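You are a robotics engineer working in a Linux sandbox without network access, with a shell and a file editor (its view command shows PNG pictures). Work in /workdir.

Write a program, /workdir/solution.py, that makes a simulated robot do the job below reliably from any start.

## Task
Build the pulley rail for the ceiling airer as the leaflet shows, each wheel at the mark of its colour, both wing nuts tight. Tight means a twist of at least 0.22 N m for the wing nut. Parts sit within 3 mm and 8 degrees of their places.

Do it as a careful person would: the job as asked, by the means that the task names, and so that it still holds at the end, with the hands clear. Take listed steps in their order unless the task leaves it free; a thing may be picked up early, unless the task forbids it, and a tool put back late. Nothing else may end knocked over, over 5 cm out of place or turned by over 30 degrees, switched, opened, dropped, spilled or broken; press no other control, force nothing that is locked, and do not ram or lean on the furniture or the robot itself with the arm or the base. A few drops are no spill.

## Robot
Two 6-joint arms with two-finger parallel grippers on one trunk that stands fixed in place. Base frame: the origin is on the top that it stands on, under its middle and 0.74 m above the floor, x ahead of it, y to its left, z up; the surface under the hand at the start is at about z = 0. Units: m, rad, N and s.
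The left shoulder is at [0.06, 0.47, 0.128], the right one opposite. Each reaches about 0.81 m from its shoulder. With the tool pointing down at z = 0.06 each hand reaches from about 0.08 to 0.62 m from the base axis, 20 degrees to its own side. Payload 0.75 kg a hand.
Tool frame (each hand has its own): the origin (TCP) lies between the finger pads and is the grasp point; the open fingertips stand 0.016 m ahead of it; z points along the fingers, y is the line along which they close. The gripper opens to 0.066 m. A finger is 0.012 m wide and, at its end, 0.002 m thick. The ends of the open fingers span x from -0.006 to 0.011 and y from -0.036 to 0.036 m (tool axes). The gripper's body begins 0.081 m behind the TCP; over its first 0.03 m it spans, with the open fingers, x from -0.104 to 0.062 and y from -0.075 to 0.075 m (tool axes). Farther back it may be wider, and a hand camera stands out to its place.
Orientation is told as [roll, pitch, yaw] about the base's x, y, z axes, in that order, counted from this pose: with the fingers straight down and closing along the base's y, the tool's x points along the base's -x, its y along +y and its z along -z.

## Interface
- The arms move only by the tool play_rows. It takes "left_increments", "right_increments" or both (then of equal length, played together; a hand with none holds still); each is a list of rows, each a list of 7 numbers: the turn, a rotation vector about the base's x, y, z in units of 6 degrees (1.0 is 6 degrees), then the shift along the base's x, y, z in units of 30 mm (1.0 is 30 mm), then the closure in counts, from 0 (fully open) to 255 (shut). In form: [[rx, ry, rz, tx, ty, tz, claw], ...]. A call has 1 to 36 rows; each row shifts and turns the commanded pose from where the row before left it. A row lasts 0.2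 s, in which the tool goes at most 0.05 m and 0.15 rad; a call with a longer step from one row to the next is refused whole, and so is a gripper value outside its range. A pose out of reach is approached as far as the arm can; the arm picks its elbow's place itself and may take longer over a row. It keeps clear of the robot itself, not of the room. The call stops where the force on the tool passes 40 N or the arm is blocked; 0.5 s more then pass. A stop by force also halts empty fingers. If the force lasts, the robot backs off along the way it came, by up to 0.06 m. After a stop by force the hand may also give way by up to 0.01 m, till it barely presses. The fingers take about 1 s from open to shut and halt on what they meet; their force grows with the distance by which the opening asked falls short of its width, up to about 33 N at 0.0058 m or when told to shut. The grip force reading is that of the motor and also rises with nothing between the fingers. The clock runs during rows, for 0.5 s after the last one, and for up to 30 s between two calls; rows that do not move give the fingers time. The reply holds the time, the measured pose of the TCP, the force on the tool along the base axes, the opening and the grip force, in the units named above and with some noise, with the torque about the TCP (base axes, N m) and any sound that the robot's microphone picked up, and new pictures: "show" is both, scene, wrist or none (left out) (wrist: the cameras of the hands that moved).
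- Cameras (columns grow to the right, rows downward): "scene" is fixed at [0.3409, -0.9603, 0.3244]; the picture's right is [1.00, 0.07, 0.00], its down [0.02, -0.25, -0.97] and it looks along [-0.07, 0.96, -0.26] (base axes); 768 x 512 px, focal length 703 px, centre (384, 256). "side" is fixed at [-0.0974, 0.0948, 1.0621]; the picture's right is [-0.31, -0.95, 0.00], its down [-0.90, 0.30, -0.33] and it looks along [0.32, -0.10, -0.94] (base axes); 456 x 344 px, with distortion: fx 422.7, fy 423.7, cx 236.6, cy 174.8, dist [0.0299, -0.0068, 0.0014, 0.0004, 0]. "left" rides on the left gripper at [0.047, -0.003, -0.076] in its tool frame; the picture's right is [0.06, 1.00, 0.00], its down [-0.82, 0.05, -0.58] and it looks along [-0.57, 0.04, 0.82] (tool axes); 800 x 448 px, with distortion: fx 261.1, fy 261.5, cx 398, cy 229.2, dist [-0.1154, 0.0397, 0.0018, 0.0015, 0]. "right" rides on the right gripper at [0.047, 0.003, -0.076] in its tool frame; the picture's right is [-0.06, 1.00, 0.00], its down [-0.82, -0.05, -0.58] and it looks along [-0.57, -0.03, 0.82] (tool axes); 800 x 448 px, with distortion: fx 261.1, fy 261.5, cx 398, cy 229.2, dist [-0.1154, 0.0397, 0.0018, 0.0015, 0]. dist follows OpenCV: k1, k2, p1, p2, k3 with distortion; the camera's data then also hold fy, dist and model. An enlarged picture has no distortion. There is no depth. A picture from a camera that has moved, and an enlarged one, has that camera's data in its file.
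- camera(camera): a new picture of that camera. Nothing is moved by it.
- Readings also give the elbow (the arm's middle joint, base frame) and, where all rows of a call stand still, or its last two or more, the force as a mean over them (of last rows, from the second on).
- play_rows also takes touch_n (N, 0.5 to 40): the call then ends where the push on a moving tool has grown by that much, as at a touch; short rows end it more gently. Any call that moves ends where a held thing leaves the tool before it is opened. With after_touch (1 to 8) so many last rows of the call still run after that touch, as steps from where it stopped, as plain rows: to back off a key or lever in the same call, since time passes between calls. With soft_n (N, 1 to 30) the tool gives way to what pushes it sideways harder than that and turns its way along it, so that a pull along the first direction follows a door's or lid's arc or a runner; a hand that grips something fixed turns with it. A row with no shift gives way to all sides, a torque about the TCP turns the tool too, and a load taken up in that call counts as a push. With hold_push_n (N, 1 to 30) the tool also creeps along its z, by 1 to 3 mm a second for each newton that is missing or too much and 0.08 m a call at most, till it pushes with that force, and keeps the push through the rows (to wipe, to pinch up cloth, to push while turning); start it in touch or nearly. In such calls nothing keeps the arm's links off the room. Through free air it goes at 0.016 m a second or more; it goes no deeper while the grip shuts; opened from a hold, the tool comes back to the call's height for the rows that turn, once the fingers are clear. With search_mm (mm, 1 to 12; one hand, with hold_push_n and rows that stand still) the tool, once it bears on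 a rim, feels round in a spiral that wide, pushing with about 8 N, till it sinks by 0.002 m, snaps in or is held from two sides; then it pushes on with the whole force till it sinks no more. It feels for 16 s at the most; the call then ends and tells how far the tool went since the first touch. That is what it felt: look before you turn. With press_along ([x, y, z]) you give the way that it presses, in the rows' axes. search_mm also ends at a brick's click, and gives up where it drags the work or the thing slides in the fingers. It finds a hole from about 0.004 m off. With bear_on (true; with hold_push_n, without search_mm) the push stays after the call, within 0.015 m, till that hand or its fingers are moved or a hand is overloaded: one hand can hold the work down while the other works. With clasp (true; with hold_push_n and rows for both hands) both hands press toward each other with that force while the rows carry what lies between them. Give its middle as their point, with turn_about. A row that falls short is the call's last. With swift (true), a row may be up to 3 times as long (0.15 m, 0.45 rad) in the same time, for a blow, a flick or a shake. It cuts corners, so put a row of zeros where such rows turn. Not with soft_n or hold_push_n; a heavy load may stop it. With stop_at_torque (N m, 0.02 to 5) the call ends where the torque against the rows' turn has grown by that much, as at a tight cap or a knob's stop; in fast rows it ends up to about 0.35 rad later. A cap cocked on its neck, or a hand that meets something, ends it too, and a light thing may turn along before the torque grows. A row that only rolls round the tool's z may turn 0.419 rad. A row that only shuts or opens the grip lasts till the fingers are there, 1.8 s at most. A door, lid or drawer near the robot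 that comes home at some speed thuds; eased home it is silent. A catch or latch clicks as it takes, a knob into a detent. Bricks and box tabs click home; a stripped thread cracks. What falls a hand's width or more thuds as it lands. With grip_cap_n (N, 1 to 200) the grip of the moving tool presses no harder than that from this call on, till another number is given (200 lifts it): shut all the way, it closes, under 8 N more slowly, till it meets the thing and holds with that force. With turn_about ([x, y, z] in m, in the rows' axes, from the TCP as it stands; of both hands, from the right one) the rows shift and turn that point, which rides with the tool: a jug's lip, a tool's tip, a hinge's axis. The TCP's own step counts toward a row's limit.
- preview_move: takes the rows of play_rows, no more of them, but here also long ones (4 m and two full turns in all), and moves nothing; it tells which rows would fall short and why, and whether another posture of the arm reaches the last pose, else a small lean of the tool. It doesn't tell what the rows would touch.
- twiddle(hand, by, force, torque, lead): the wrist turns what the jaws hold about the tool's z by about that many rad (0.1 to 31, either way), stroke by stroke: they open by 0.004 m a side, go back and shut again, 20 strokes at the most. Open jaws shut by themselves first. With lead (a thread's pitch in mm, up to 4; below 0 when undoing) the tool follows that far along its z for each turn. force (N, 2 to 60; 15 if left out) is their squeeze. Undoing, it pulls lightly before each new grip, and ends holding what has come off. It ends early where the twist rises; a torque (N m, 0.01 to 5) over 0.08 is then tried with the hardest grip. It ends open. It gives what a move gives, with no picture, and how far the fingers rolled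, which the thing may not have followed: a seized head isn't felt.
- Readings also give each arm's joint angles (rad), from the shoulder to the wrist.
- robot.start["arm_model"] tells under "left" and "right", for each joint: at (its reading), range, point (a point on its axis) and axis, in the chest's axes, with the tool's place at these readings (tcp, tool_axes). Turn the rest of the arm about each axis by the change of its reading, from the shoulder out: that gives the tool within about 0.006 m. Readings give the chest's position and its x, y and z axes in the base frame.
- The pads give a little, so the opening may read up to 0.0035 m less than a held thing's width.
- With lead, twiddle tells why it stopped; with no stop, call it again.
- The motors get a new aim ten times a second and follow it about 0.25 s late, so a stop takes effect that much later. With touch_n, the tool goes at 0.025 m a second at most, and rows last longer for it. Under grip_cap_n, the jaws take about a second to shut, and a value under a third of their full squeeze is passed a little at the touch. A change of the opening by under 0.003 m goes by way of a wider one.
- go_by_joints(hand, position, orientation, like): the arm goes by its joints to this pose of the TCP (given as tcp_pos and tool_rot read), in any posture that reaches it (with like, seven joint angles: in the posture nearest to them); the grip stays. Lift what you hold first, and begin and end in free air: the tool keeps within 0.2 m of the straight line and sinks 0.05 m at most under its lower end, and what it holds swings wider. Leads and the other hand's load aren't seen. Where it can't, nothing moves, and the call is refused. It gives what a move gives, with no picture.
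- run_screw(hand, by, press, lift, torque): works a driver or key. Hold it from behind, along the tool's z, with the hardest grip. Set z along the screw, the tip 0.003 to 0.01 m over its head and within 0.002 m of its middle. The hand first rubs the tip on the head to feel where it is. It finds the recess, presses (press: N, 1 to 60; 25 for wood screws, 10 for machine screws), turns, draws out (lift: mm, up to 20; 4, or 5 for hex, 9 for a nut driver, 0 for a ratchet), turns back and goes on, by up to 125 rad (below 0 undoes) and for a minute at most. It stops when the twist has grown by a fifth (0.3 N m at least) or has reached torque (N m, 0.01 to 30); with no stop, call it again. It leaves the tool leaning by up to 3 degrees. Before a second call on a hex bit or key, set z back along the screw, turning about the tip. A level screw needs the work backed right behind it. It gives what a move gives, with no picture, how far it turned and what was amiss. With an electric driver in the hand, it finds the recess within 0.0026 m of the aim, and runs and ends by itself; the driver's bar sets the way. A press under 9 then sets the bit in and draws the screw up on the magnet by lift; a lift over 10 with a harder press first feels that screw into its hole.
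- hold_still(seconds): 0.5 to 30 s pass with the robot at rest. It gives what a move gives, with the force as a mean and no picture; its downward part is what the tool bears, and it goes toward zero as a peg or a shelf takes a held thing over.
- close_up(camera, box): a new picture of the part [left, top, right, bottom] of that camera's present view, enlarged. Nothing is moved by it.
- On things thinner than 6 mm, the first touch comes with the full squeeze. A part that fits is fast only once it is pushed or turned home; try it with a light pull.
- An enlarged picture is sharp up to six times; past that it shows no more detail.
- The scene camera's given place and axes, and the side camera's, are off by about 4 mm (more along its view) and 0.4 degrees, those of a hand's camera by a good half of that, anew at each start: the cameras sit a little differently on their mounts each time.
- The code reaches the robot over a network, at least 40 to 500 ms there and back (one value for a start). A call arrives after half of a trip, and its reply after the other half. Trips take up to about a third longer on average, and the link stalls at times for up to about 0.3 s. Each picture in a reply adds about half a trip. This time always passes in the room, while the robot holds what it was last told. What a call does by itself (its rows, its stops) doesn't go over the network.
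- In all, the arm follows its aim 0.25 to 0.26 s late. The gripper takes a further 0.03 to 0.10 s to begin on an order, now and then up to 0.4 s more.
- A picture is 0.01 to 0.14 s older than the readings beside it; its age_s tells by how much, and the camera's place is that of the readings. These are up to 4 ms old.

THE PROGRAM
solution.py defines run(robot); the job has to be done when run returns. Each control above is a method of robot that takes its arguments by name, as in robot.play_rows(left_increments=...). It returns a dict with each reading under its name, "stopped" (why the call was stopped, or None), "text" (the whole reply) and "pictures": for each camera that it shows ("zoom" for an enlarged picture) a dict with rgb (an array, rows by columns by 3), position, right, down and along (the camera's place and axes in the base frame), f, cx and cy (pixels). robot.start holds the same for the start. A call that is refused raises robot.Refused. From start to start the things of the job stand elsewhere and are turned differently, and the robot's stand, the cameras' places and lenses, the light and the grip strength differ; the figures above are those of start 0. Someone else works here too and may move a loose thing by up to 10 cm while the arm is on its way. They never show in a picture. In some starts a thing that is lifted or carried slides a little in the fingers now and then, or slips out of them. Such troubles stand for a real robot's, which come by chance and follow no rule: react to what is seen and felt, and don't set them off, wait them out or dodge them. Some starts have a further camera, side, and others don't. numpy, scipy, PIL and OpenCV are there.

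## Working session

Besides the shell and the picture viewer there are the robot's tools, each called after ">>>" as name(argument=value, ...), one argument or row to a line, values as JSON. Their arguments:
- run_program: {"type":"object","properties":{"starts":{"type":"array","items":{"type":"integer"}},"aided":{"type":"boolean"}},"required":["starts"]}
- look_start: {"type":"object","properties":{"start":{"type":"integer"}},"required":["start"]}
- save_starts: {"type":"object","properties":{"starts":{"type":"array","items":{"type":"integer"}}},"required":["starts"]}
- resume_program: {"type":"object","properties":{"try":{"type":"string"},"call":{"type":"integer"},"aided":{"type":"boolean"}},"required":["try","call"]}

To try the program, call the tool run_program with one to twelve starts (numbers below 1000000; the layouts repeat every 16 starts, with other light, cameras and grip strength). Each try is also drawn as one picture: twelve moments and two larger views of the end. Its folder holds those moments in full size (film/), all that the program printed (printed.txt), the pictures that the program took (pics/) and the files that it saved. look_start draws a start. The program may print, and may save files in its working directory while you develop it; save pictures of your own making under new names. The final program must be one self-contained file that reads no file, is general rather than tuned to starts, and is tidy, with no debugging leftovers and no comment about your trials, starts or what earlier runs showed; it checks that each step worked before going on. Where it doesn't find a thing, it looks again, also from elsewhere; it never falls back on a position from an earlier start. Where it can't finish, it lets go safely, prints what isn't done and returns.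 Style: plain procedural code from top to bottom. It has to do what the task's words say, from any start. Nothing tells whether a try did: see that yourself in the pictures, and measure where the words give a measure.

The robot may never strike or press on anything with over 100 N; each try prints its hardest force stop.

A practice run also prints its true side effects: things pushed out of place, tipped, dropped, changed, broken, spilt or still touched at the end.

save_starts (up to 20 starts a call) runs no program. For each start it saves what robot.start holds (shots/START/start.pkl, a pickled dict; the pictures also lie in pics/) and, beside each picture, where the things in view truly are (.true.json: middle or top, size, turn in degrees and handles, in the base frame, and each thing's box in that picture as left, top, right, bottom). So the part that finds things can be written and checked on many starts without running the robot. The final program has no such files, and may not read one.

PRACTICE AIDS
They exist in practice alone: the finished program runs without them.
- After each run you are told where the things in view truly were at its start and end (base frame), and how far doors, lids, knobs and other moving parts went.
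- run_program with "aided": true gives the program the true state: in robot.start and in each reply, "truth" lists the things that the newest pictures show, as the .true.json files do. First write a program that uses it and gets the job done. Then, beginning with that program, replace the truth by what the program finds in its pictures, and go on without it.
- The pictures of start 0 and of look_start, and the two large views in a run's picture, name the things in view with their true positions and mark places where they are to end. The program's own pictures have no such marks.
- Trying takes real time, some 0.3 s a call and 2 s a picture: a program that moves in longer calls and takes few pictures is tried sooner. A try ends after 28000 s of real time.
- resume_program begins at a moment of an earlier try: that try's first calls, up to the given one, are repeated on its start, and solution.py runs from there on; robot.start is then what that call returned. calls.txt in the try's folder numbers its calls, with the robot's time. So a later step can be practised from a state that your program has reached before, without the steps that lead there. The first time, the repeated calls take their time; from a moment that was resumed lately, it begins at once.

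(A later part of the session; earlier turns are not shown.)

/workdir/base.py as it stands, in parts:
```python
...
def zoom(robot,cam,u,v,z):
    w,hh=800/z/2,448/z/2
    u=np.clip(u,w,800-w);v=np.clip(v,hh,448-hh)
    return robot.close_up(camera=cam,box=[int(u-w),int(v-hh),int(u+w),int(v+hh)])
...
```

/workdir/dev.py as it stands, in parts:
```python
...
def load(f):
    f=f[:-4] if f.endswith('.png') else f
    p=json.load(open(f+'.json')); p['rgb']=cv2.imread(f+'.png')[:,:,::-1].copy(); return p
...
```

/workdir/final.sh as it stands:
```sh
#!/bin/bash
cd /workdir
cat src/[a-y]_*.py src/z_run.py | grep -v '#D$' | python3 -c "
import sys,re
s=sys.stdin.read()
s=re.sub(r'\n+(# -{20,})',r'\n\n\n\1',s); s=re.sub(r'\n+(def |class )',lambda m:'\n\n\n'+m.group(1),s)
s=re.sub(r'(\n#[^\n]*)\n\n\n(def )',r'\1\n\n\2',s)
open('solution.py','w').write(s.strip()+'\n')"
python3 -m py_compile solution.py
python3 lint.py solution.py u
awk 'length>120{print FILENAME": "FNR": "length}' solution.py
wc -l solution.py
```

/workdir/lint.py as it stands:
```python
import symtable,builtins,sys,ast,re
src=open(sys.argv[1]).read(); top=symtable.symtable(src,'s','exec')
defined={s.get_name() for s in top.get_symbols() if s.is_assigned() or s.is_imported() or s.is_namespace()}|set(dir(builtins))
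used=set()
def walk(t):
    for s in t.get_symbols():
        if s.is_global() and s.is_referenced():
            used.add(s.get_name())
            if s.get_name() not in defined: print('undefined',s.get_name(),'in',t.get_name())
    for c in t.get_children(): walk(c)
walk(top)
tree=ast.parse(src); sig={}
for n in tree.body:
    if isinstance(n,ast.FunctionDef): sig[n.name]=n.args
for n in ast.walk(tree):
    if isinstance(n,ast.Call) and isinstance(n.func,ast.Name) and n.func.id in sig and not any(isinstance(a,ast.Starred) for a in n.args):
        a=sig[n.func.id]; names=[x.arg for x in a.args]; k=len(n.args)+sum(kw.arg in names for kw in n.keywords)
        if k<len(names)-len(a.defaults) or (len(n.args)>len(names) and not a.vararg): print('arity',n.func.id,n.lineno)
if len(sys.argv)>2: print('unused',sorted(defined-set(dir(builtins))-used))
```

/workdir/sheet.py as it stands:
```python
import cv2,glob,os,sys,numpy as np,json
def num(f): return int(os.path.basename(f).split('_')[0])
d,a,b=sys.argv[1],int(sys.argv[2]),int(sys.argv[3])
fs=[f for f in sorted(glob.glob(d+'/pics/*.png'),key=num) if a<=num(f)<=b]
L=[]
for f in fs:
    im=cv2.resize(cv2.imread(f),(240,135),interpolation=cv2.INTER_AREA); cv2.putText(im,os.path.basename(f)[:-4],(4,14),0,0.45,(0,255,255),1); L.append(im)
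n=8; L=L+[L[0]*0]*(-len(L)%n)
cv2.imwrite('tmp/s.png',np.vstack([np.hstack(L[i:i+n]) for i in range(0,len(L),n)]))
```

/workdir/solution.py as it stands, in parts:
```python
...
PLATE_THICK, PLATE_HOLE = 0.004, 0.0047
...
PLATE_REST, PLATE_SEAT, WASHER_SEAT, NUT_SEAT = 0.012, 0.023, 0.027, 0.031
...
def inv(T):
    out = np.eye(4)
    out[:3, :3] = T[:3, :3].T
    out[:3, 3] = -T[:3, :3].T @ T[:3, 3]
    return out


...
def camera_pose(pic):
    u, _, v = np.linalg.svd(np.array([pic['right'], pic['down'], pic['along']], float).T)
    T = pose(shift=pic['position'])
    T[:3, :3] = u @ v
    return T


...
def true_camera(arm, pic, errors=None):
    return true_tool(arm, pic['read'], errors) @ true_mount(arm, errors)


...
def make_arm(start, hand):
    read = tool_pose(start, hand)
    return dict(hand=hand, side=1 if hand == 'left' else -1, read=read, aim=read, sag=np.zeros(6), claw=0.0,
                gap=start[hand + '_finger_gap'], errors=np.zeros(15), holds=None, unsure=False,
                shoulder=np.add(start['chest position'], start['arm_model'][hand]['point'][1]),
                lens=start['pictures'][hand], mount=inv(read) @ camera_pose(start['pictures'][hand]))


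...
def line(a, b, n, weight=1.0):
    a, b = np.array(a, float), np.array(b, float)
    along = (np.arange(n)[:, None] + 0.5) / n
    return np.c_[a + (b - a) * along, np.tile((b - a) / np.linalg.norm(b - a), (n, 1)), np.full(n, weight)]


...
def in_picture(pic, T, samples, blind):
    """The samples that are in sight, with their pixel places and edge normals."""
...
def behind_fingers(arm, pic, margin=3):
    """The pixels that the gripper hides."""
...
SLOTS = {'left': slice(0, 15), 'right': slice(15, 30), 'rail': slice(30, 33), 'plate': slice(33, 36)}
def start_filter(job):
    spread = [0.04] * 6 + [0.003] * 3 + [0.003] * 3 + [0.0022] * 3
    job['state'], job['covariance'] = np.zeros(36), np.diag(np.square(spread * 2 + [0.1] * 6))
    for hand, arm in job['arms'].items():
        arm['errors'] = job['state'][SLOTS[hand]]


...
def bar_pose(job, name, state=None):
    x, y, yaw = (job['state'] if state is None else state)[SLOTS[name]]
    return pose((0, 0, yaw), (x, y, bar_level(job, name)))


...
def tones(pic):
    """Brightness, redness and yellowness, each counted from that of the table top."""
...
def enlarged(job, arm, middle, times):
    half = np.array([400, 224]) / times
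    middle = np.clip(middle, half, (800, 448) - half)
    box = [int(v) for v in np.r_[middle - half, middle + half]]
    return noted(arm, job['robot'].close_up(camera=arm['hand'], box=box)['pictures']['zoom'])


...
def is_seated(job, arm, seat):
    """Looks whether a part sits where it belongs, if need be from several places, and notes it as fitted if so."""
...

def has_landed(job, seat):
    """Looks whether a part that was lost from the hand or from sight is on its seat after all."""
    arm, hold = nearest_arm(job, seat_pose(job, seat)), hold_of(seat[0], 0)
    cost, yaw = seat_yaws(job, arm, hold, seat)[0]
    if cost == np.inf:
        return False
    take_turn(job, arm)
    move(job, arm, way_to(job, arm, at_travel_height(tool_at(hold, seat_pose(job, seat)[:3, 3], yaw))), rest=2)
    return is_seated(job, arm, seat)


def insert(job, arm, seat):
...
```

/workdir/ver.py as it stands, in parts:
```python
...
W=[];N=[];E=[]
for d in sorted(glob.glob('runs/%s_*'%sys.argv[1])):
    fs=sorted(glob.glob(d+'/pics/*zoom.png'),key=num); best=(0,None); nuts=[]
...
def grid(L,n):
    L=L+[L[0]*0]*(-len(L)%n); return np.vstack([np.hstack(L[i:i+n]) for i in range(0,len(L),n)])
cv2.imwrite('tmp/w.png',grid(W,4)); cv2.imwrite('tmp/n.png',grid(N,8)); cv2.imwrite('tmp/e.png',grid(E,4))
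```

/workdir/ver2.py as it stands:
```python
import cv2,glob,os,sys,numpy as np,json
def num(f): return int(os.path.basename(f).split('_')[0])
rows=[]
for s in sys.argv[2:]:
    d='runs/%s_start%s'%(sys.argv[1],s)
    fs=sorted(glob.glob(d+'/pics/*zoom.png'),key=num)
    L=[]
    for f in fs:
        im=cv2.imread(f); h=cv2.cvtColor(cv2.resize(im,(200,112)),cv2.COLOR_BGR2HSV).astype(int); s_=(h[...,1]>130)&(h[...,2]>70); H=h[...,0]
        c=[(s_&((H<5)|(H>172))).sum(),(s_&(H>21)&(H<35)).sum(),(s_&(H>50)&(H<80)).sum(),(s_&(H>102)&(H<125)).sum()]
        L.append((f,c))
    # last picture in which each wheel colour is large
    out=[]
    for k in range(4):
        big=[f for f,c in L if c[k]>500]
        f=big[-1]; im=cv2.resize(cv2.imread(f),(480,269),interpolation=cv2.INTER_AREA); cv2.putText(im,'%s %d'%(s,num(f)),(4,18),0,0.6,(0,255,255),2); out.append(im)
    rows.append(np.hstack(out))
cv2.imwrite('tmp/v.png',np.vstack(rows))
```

```bash
cd /workdir; sed -n '/^def free_hands(/,/^def withdraw(/p;/^def plate_is_on(/,/^def bar_pose(/p;/^def tie(/,/^def with_slack(/p;/^def find_bar(/,/^def follow_bar(/p;/^def see_part(/,/^def update_thing(/p;/^def loose_plate(/,/^def lean_of(/p' solution.py; (mkdir -p tmp/hold && timeout 100 python3 - <<'E'
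import re
s=open('ver.py').read().replace("for d in sorted(glob.glob('runs/%s_*'%sys.argv[1])):","for d in [d for d in sorted(glob.glob('runs/050_*')) if not d.endswith('81')]:").replace("grid(E,4)","grid(E,3)").replace("grid(N,8)","grid(N,6)")
exec(s)
E
); python3 ver2.py 050 75 80; python3 sheet.py runs/050_start81 440 560
```

```text
def plate_is_on(job):
    return any(seat[0] == 'plate' for seat in job['fitted'])


def bar_level(job, name):
    return 0.0 if name == 'rail' else PLATE_SEAT if plate_is_on(job) else PLATE_REST


def bar_pose(job, name, state=None):
def tie(job, name, other):
    """Has one bar lie right over or under the other, within the play of the plate's holes."""
    state, P, a, b = job['state'], job['covariance'], SLOTS[name], SLOTS[other]
    state[a] = state[b] + (0, 0, np.pi * round((state[a][2] - state[b][2]) / np.pi))
    P[a] = P[b]
    P[:, a] = P[:, b]
    loosen(job, name, 0.0005, 0.003)


def with_slack(information, spread, T=np.eye(4)):
def find_bar(job, arm, pic, name):
    """Looks for the rail or the plate all over a wide picture; if it is not where the filter has it, starts anew."""
    view, blind, fits = inv(true_camera(arm, pic)), behind_fingers(arm, pic), []
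    for x, y, yaw in rough_bar(arm, pic, name, bar_level(job, name) + PLATE_THICK):
        for turn in (0, np.pi) if name == 'rail' else (0,):
            guess = view @ pose((0, 0, yaw + turn), (x, y, bar_level(job, name)))
            fits.append(locate(pic, bar_outline(job, name), guess, [0.06] * 3 + [0.02] * 3, 0.03, 0.022, blind,
                               turn_grid((0.06, 0.06, 0.025), 0.02), (7, 5, 4, 3, 2, 2)) + ((x, y, yaw + turn),))
        seen, share, information, place = max(fits, key=lambda fit: fit[1])
        if share > 0.6:
            break
    else:
        return False
    if name in job['found'] and learn_from(job, arm, pic, seen, information, partial(bar_pose, job, name)):
        return True
    job['found'].add(name)
    job['state'][SLOTS[name]] = place
    job['covariance'][SLOTS[name]] = job['covariance'][:, SLOTS[name]] = 0
    loosen(job, name, 0.1, 0.3)
    return learn_from(job, arm, pic, seen, information, partial(bar_pose, job, name))


def follow_bar(job, arm, pic, name, least=100):
def loose_plate(views):
    """The plate's pose however it lies, from the picture that shows most of it; None if none shows it well."""
    leans = [(roll, pitch, yaw) for roll in (-0.5, -0.25, 0, 0.25, 0.5) for pitch in (-0.07, 0, 0.07)
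             for yaw in (-0.025, 0, 0.025)]
    best, most = None, 0.5
    for arm, pic in views:
        camera, blind = true_camera(arm, pic), behind_fingers(arm, pic)
        for x, y, yaw in rough_bar(arm, pic, 'plate', 0.02):
            guess = inv(camera) @ pose((0, 0, yaw), (x, y, 0.016))
            seen, share, _ = locate(pic, plate_outline, guess, [0.4, 0.1, 0.1] + [0.03] * 3, 0.03, 0.025, blind, leans,
                                    (7, 5, 4, 3, 2, 2))
            outline = plate_outline(inv(seen)[:3, 3])
            share *= len(in_picture(pic, seen, outline, blind)[0]) / len(outline)
            if share > most:
                best, most = camera @ seen, share
        if most > 0.72:
            break
    return best


def lean_of(T):
def see_part(job, arm, kind, T, span, pic=None):
    return match_part(job, arm, kind, T, span, pic or part_picture(job, arm, kind, T, 0.006 + span))[1]


def update_thing(job, arm, thing, span, leeway=0.006):
def free_hands(job):
    """Puts down what a hand holds, and lifts both hands clear of the work."""
    for arm in job['arms'].values():
        if arm['holds']:
            kind, hold = arm['holds']['kind'], arm['holds']['pose']
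            rise(job, arm, 0.04)
            if kind == 'plate':
                put_down(job, arm, job['rest'][:3, 3], grip_yaws(arm, kind, yaw_of(job['rest']))[0])
            else:
                put_down(job, arm, *handover_spot(job, arm, arm, kind, hold))
        elif where(arm)[2, 3] < TRAVEL_HEIGHT:
            set_gap(job, arm, arm['gap'] + 0.012 * (arm['claw'] == 255))
            rise(job, arm, TRAVEL_HEIGHT + 0.01 - where(arm)[2, 3])
        if arm['unsure']:
            rebase(job, arm, aim_for(arm, where(arm)))


def look_again(job, shift):
    """Maps the table anew, from places that lie a little beside the former ones."""
    views = []
    for arm in job['arms'].values():
        arm['claw'] = 0.0
        with suppress(Setback):
            views.append((arm, seek_rail(job, arm)))
        views += survey(job, arm, shift)
    bare, seen, pale = table_maps(views)
    job['things'] = with_former(job, things_in(job, views), bare)
    job['patches'], job['bare'] = new_patches(job, bare, seen), job['bare'] | bare
    chart(job, bare, seen, pale)


def seats_of(job):
    """The leaflet's steps; each seat is a kind of part and its place on the rail."""
    def leftmost_first(kind, places, z):
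        return sorted(((kind, x, y, z) for x, y in places), key=lambda seat: -seat_pose(job, seat)[1, 3])
    return (leftmost_first('spacer', STUDS, RAIL_TOP) + leftmost_first('roller', PINS, RAIL_TOP)
            + leftmost_first('bush', AXLES, RAIL_TOP)
            + [(colour, x, y, RAIL_TOP + 0.002) for colour, (x, y) in zip(job['marks'], AXLES)]
            + [('plate', 0.0, 0.0, PLATE_SEAT)]
            + leftmost_first('washer', STUDS, WASHER_SEAT) + leftmost_first('nut', STUDS, NUT_SEAT))


def fit_part(job, seat, wanted):
    if (family(seat[0]),) + seat[1:] not in job['fitted'] and not (job['tried'] == seat and has_landed(job, seat)):
        insert(job, fetch(job, seat, wanted), seat)
    if seat[0] == 'nut':
        tighten(job, seat)


def persist(job, step):
    """Does a step; after a setback it frees the hands, looks again and tries anew. Tells whether it worked."""
    for attempt in range(5):
        try:
            if attempt:
                free_hands(job)
            if attempt and 'marks' in job:
                look_again(job, 0.012 * (attempt - 2))
            step()
            return True
        except (Setback, job['robot'].Refused) as setback:
            print('Setback:', setback)
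    return False


def withdraw(job):
```

View /workdir/tmp/n.png

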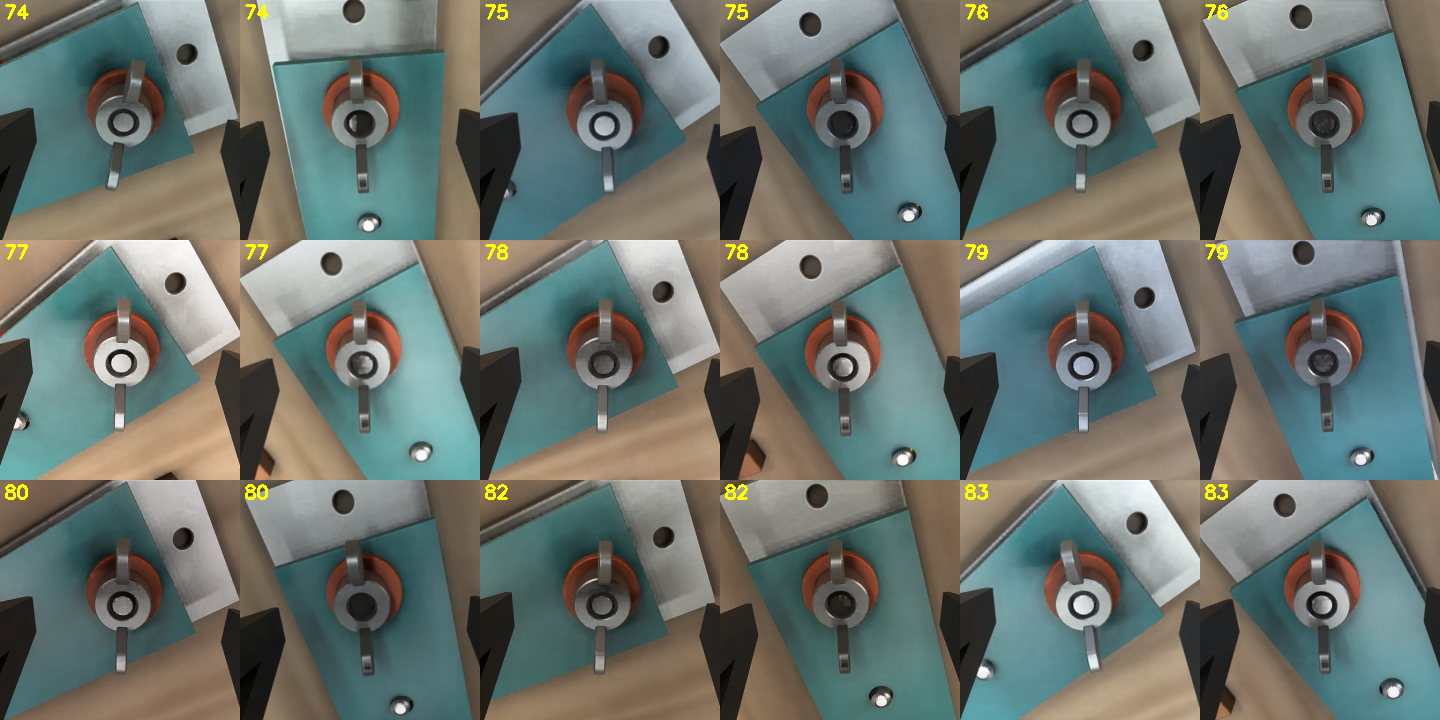

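View /workdir/tmp/e.png

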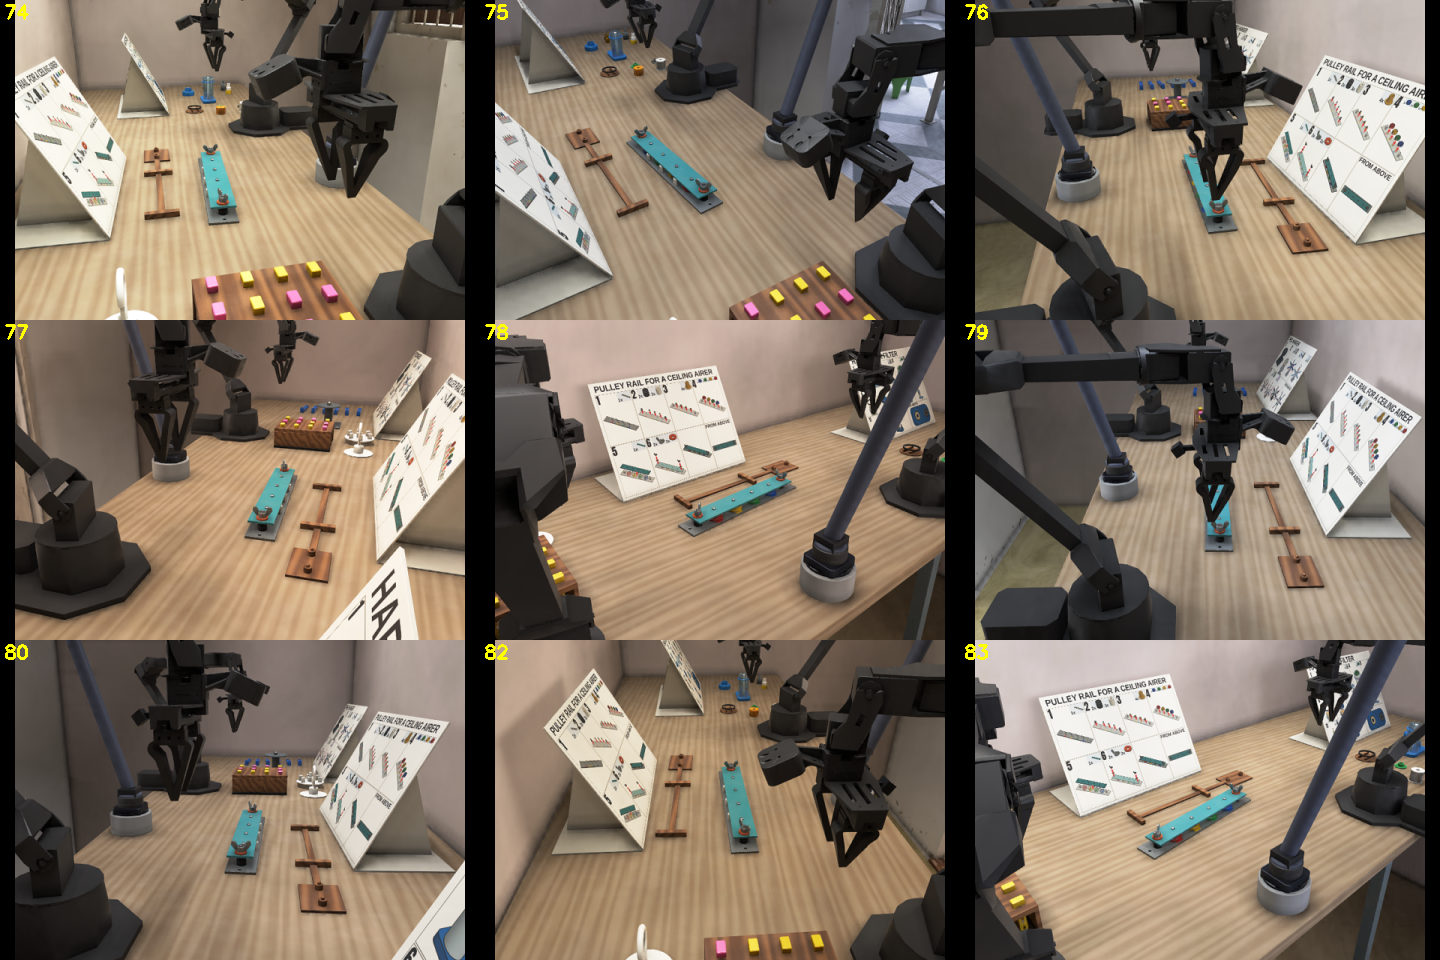

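View /workdir/tmp/v.png

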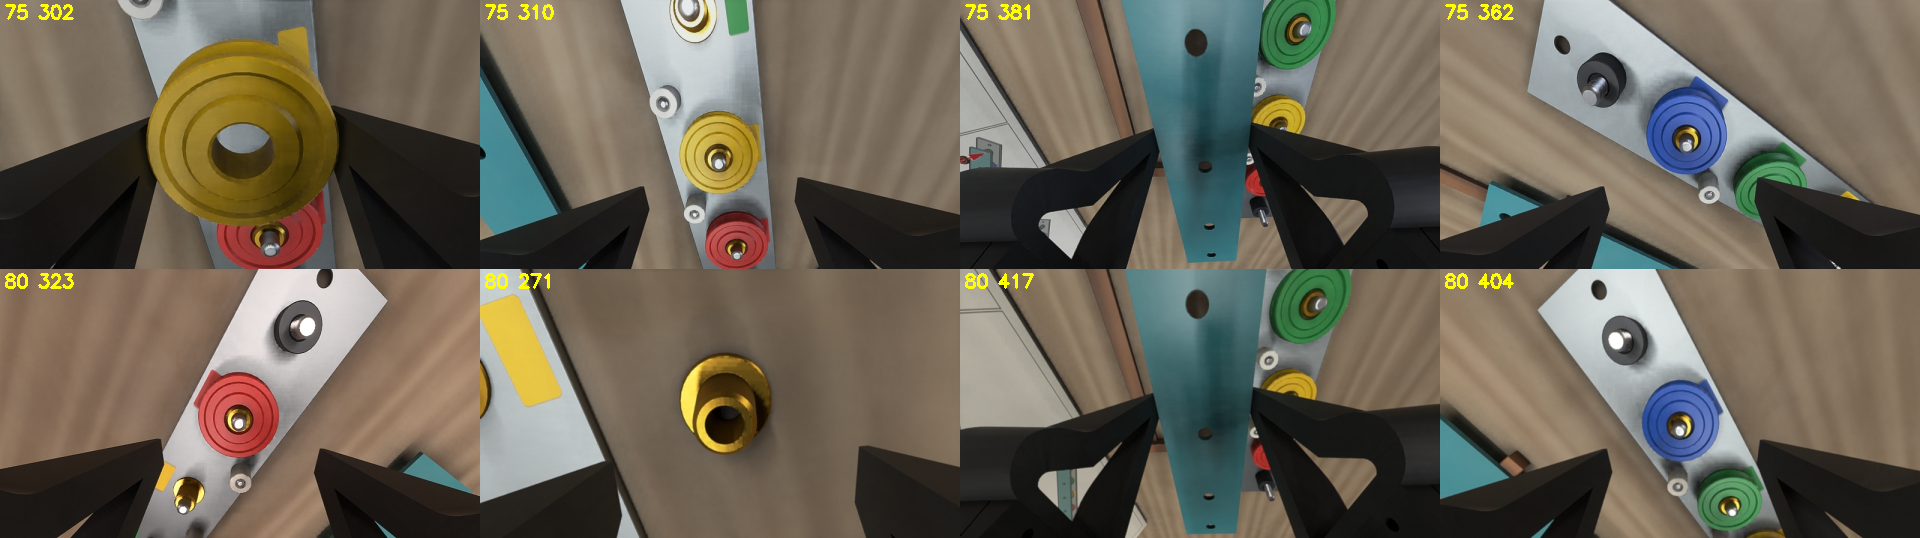

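View /workdir/tmp/s.png

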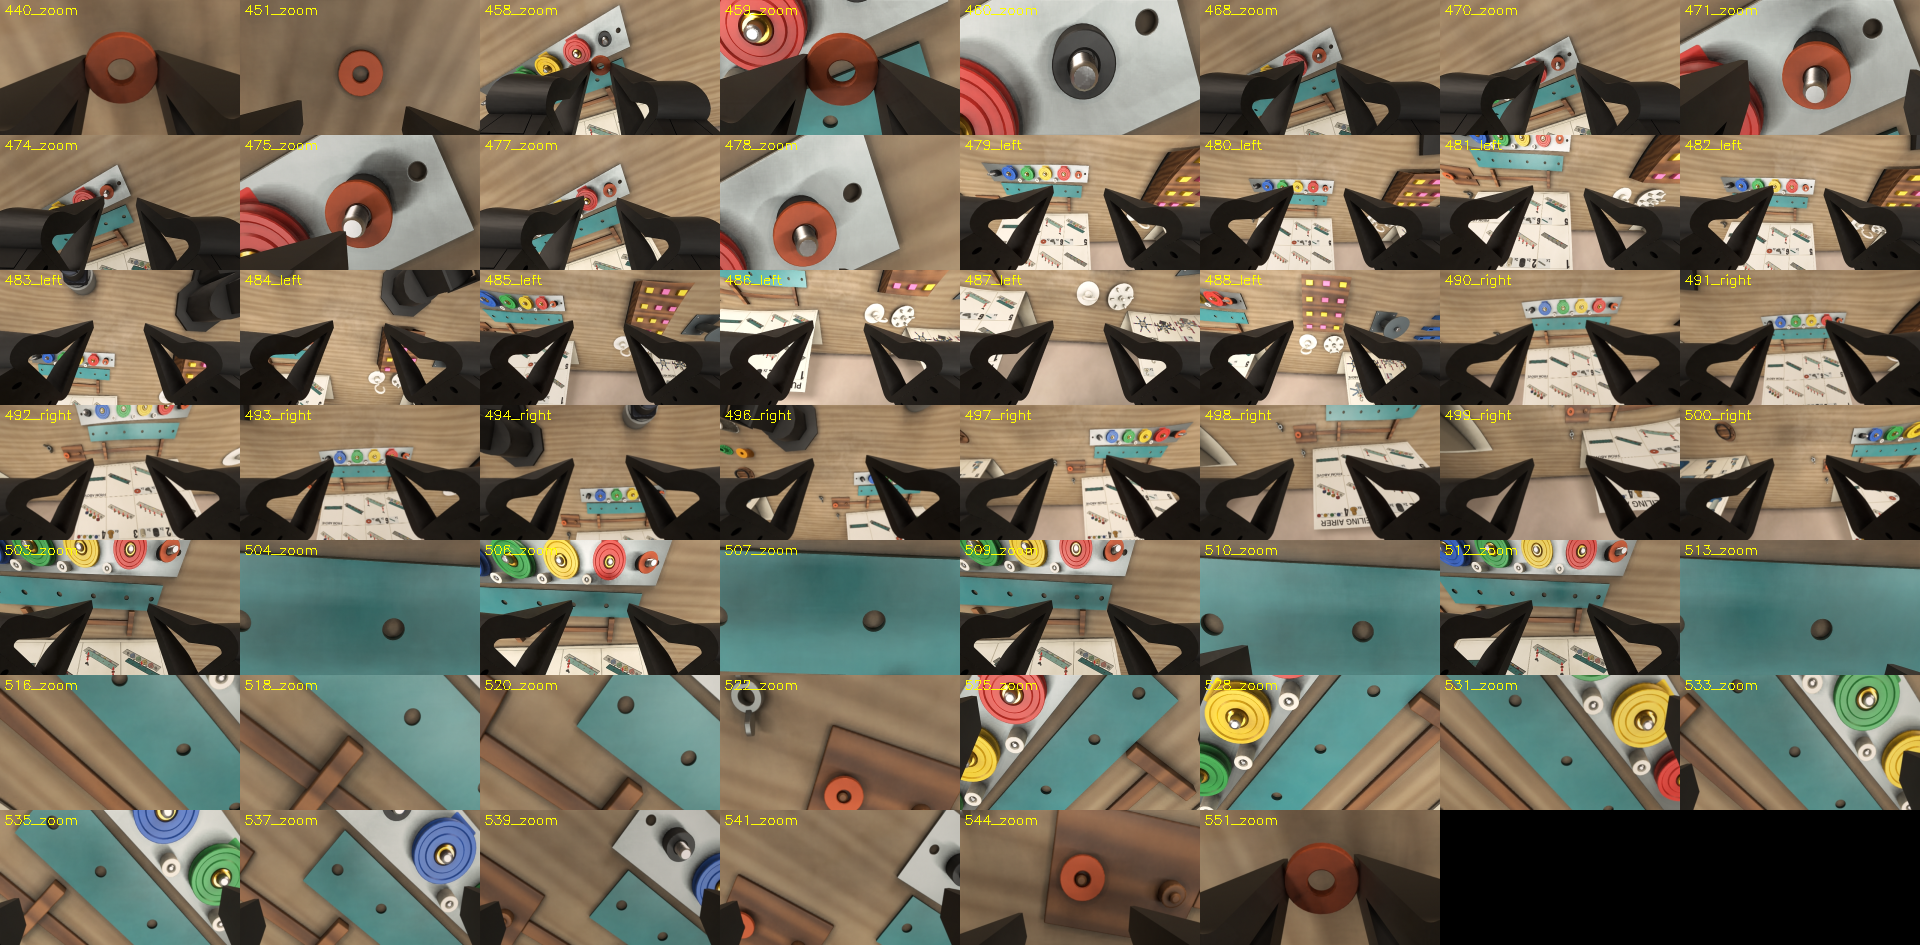

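```bash
cd /workdir; sed -n '/^def from_above(/,/^def bar_outline(/p;/^def project(/,/^def rays(/p;/^def in_picture(/,/^def nearest_edges(/p;/^def behind_fingers(/,/^def take_readings(/p;/^def noted(/,/^def hull_of(/p' solution.py; python3 sheet.py runs/050_start81 385 439
```

```text
def project(pic, points):
    """Pixel places of points given in the camera's axes."""
    z = np.maximum(points[..., 2], 1e-3)
    x, y = np.clip(points[..., 0] / z, -4, 4), np.clip(points[..., 1] / z, -4, 4)
    if 'dist' in pic:
        x, y = distort(pic, x, y)
    return np.stack([pic['f'] * x + pic['cx'] - 0.5, pic.get('fy', pic['f']) * y + pic['cy'] - 0.5], -1)


def rays(pic, pixels):
def in_picture(pic, T, samples, blind):
    """The samples that are in sight, with their pixel places and edge normals."""
    points = apply(T, samples[:, :3])
    uv = project(pic, points)
    rows, cols = pic['rgb'].shape[:2]
    ok = (points[:, 2] > 0.02) & (uv.min(1) > 3) & (uv[:, 0] < cols - 4) & (uv[:, 1] < rows - 4)
    if blind is not None:
        ok[ok] = ~blind[uv[ok, 1].round().astype(int), uv[ok, 0].round().astype(int)]
    samples, uv = samples[ok], uv[ok]
    t = project(pic, apply(T, samples[:, :3] + 1e-5 * samples[:, 3:6])) - uv
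    t /= np.linalg.norm(t, axis=1)[:, None] + 1e-12
    return samples, uv, np.c_[-t[:, 1], t[:, 0]]


def nearest_edges(pic, uv, normals, reach):
def behind_fingers(arm, pic, margin=3):
    """The pixels that the gripper hides."""
    blind = np.zeros(pic['rgb'].shape[:2], np.uint8)
    near, outer, knuckle, far, root = FINGER
    knuckle, root = outer + 2.9 * (knuckle - outer), far + 1.7 * (root - far)
    rim = np.array([root + (0, 0.13, 0), root, far, near, outer, knuckle, knuckle + (0, 0.15, 0)])
    for s in (1, -1):
        corners = (rim + (0, pic['gap'] / 2, 0)) * (1, s, 1)
        points = np.vstack([np.linspace(a, b, 12) for a, b in zip(corners, corners[1:])])
        cv2.fillPoly(blind, [project(pic, apply(inv(true_mount(arm)), points)).round().astype(np.int32)], 1)
    if pic.get('load') is not None:
        points = apply(inv(true_mount(arm)), pic['load'])
        cv2.fillConvexPoly(blind, cv2.convexHull(project(pic, points[points[:, 2] > 0.015]).astype(np.int32)), 1)
    return cv2.dilate(blind, np.ones((2 * margin + 1,) * 2, np.uint8)) > 0


# ---------------------------------------------------------------- moving
# 'aim' is the commanded pose, 'sag' how far the joints' commands lie from their readings, friction aside.

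def take_readings(job, reply):
def from_above(arm, pic, z, cell):
    """The picture laid flat at height z: colours relative to the table's, what is in sight, the grid's corner."""
    camera = true_camera(arm, pic)
    reach = 1.35 * camera[2, 3]
    corner = np.round((camera[:2, 3] - reach) / cell) * cell
    steps = np.arange(int(2 * reach / cell)) * cell
    x, y = np.meshgrid(corner[0] + steps, corner[1] + steps, indexing='ij')
    points = apply(inv(camera), np.stack([x, y, np.full_like(x, z)], -1))
    uv = project(pic, points).astype(np.float32)
    clear = (~behind_fingers(arm, pic)).astype(np.uint8)
    clear[:2] = clear[-2:] = clear[:, :2] = clear[:, -2:] = 0
    sight = (cv2.remap(clear, uv, None, cv2.INTER_NEAREST) > 0) & (points[..., 2] > 0.02)
    sight &= np.hypot(x - camera[0, 3], y - camera[1, 3]) < reach
    return cv2.remap(tones(pic), uv, None, cv2.INTER_LINEAR), sight, corner


def log_colours(rgb):
    mix = np.array([[1 / 3, 1 / 3, 1 / 3], [1, -1, 0], [0, 1, -1]], np.float32)
    return cv2.transform(np.log(rgb.astype(np.float32) + 12), mix)


def tones(pic):
    """Brightness, redness and yellowness, each counted from that of the table top."""
    if 'tones' not in pic:
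        colours = log_colours(cv2.GaussianBlur(pic['rgb'], (0, 0), 0.6))
        sample = colours[:170:3, ::3].reshape(-1, 3)
        warm = (sample[:, 0] > 4.2) & (sample[:, 1] + sample[:, 2] > 0.12) & (np.abs(sample[:, 1:]).max(1) < 0.5)
        table = np.median(sample[warm] if warm.sum() > 100 else sample, axis=0)
        for _ in range(4):
            like = sample[np.linalg.norm((sample - table) / (0.35, 0.07, 0.07), axis=1) < 1]
            table = like.mean(0) if len(like) else table
        pic['tones'] = colours - table
    return pic['tones']


def rough_bar(arm, pic, name, z):
    """The places (x, y, yaw) where a box the size of the rail or the plate best covers that bar's colour."""
    cell = 0.004
    length, width = (0.36, 0.06) if name == 'rail' else (0.32, 0.052)
    tone, sight, corner = from_above(arm, pic, z, cell)
    if name == 'rail':
        like = (tone[..., 1] + tone[..., 2] < -0.2) & (tone[..., 1] > -0.4) & (tone[..., 0] > -0.8)
    else:
        like = (tone[..., 1] < -0.4) & (tone[..., 2] < -0.05) & (tone[..., 2] > -0.55)
    like, other = (like & sight).astype(np.float32), (wood(tone) & ~like & sight).astype(np.float32)
    x, y = np.meshgrid(*[np.arange(-52, 53) * cell] * 2, indexing='ij')
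    found = []
    for yaw in np.radians(np.arange(-90, 90, 2.5)):
        along, across = np.abs(x * np.cos(yaw) + y * np.sin(yaw)), np.abs(y * np.cos(yaw) - x * np.sin(yaw))
        inside = ((along < length / 2) & (across < width / 2)).astype(np.float32)
        round_it = ((along < length / 2 + 0.02) & (across < width / 2 + 0.02)) - inside
        score = (cv2.filter2D(like, -1, inside - 1.5 * round_it, borderType=cv2.BORDER_CONSTANT)
                 - 0.5 * cv2.filter2D(other, -1, inside, borderType=cv2.BORDER_CONSTANT)) / inside.sum()
        for _ in range(2):
            i, j = np.unravel_index(score.argmax(), score.shape)
            found.append((score[i, j], corner[0] + i * cell, corner[1] + j * cell, yaw))
            score[max(i - 25, 0):i + 25, max(j - 40, 0):j + 40] = 0
    places = []
    for score, x, y, yaw in sorted(found, reverse=True):
        if score > 0.24 and all(np.hypot(x - other[0], y - other[1]) > 0.1 for other in places):
            places.append((x, y, yaw))
    return places[:2]


def bar_outline(job, name):
def noted(arm, pic):
    """A picture, with what the hand was doing when it was taken."""
    pic = dict(pic, read=arm['read'], gap=arm['gap'], load=None)
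    if arm['holds']:
        pic['load'] = apply(arm['holds']['pose'], hull_of(arm['holds']['kind']))
    return pic


def hull_of(kind):
```

View /workdir/tmp/s.png

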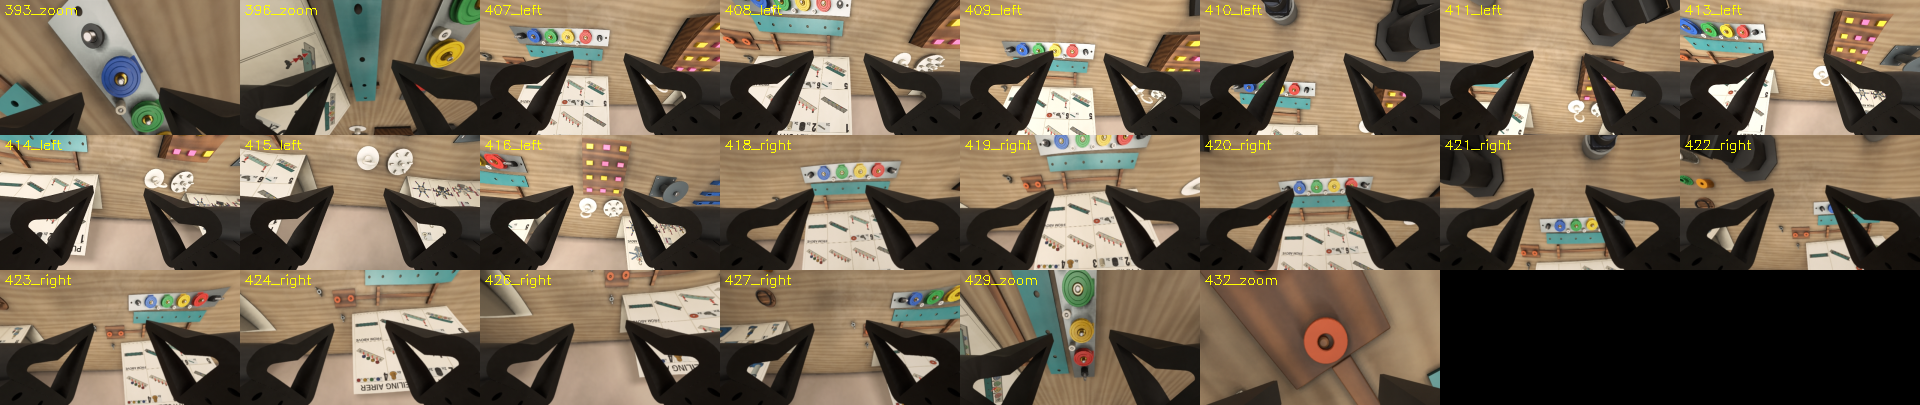

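```bash
cd /workdir && python3 - <<'E'
import glob
def rep(a,b):
    fs=[f for f in glob.glob('src/*.py') if a in open(f).read()]; assert len(fs)==1,(a,fs)
    s=open(fs[0]).read(); assert s.count(a)==1; open(fs[0],'w').write(s.replace(a,b))
rep("        like = (tone[..., 1] < -0.4) & (tone[..., 2] < -0.05) & (tone[..., 2] > -0.55)\n","        like = teal(tone)\n")
rep("def rough_bar(",'''def teal(tone):
    return (tone[..., 1] < -0.4) & (tone[..., 2] < -0.05) & (tone[..., 2] > -0.55)


def rough_bar(''')
rep("def has_landed(job, seat):",'''def is_covered(job, arm):
    """Whether the plate's colour shows over the rail; their outlines are too much alike to tell."""
    pic = enlarged(job, arm, (398, 135), 1.15)
    top = PLATE_SEAT + PLATE_THICK
    strips = np.vstack([line((-0.13, y, top), (0.13, y, top), 40) for y in (-0.012, 0.012)])
    rail = inv(true_camera(arm, pic)) @ bar_pose(job, 'rail')
    cols, rows = in_picture(pic, rail, strips, behind_fingers(arm, pic))[1].astype(int).T
    return teal(tones(pic)[rows, cols]).sum() > len(rows) / 2


def has_landed(job, seat):''')
rep("yaw))), rest=2)\n    return is_seated(job, arm, seat)","yaw))), rest=2)\n    return (seat[0] != 'plate' or is_covered(job, arm)) and is_seated(job, arm, seat)")
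E
./final.sh; diff tmp/final_048.py solution.py; cp solution.py tmp/cand.py; cp tmp/final_048.py solution.py
cat > t_cov.py <<'E'
import sys,pickle,json,glob,os,cv2,numpy as np
sys.path.insert(0,'tmp'); import cand as S
start=pickle.load(open('shots/71/start.pkl','rb'))
RAIL={74:(.290,-.033,-94),75:(.300,-.062,-82),76:(.293,-.056,-91),77:(.305,-.094,-88),78:(.325,-.072,-86),79:(.260,-.086,87),80:(.293,-.057,-91),81:(.298,-.049,-90),82:(.297,.001,-90),83:(.309,-.053,-83)}
def num(f): return int(os.path.basename(f).split('_')[0])
for s,(x,y,a) in RAIL.items():
    out=[]
    for f in sorted(glob.glob('runs/050_start%d/pics/*zoom.json'%s),key=num):
        j=json.load(open(f))
        if not(num(f)>370 and j['f']<330 and abs(j['position'][1]-y)<0.08 and abs(j['position'][0]-x)<0.03 and j['position'][2]>0.15): continue
        pic=dict(j,rgb=cv2.imread(f[:-4]+'png')[...,::-1].copy())
        arm=S.make_arm(start,'right'); arm['read']=S.camera_pose(pic)@S.inv(arm['mount']); arm['gap']=0.066
        class R:
            def close_up(self,**k): return dict(pictures=dict(zoom=pic))
        job=dict(robot=R(),arms={h:S.make_arm(start,h) for h in('left','right')},fitted=[]); job['arms']['right']=arm
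        S.start_filter(job); job['state'][S.SLOTS['rail']]=(x,y,np.radians(a))
        out.append((num(f),bool(S.is_covered(job,arm))))
    print(s,out)
job['state'][S.SLOTS['rail']]=(5,5,0); print('out of view',S.is_covered(job,arm))
E
timeout 90 python3 t_cov.py
```

```text
unused ['run']
2083 solution.py
858a859,862
> def teal(tone):
>     return (tone[..., 1] < -0.4) & (tone[..., 2] < -0.05) & (tone[..., 2] > -0.55)
> 
> 
867c871
<         like = (tone[..., 1] < -0.4) & (tone[..., 2] < -0.05) & (tone[..., 2] > -0.55)
---
>         like = teal(tone)
1825a1830,1839
> def is_covered(job, arm):
>     """Whether the plate's colour shows over the rail; their outlines are too much alike to tell."""
>     pic = enlarged(job, arm, (398, 135), 1.15)
>     top = PLATE_SEAT + PLATE_THICK
>     strips = np.vstack([line((-0.13, y, top), (0.13, y, top), 40) for y in (-0.012, 0.012)])
>     rail = inv(true_camera(arm, pic)) @ bar_pose(job, 'rail')
>     cols, rows = in_picture(pic, rail, strips, behind_fingers(arm, pic))[1].astype(int).T
>     return teal(tones(pic)[rows, cols]).sum() > len(rows) / 2
> 
> 
1834c1848
<     return is_seated(job, arm, seat)
---
>     return (seat[0] != 'plate' or is_covered(job, arm)) and is_seated(job, arm, seat)
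74 []
75 [(389, True)]
76 []
77 [(422, True)]
78 [(462, True)]
79 [(422, True)]
80 [(430, True)]
81 [(429, False), (503, False), (506, False), (512, False)]
82 []
83 [(468, True)]
out of view False
```

```bash
cd /workdir && cp tmp/cand.py solution.py && python3 -m py_compile solution.py && python3 -c "import solution; print(callable(solution.run))" && awk 'length>120' solution.py | wc -l; grep -c -i -E "trace|dbg|debug|pickle|open\(|truth|Proxy" solution.py
```

```text
True
0
0
```

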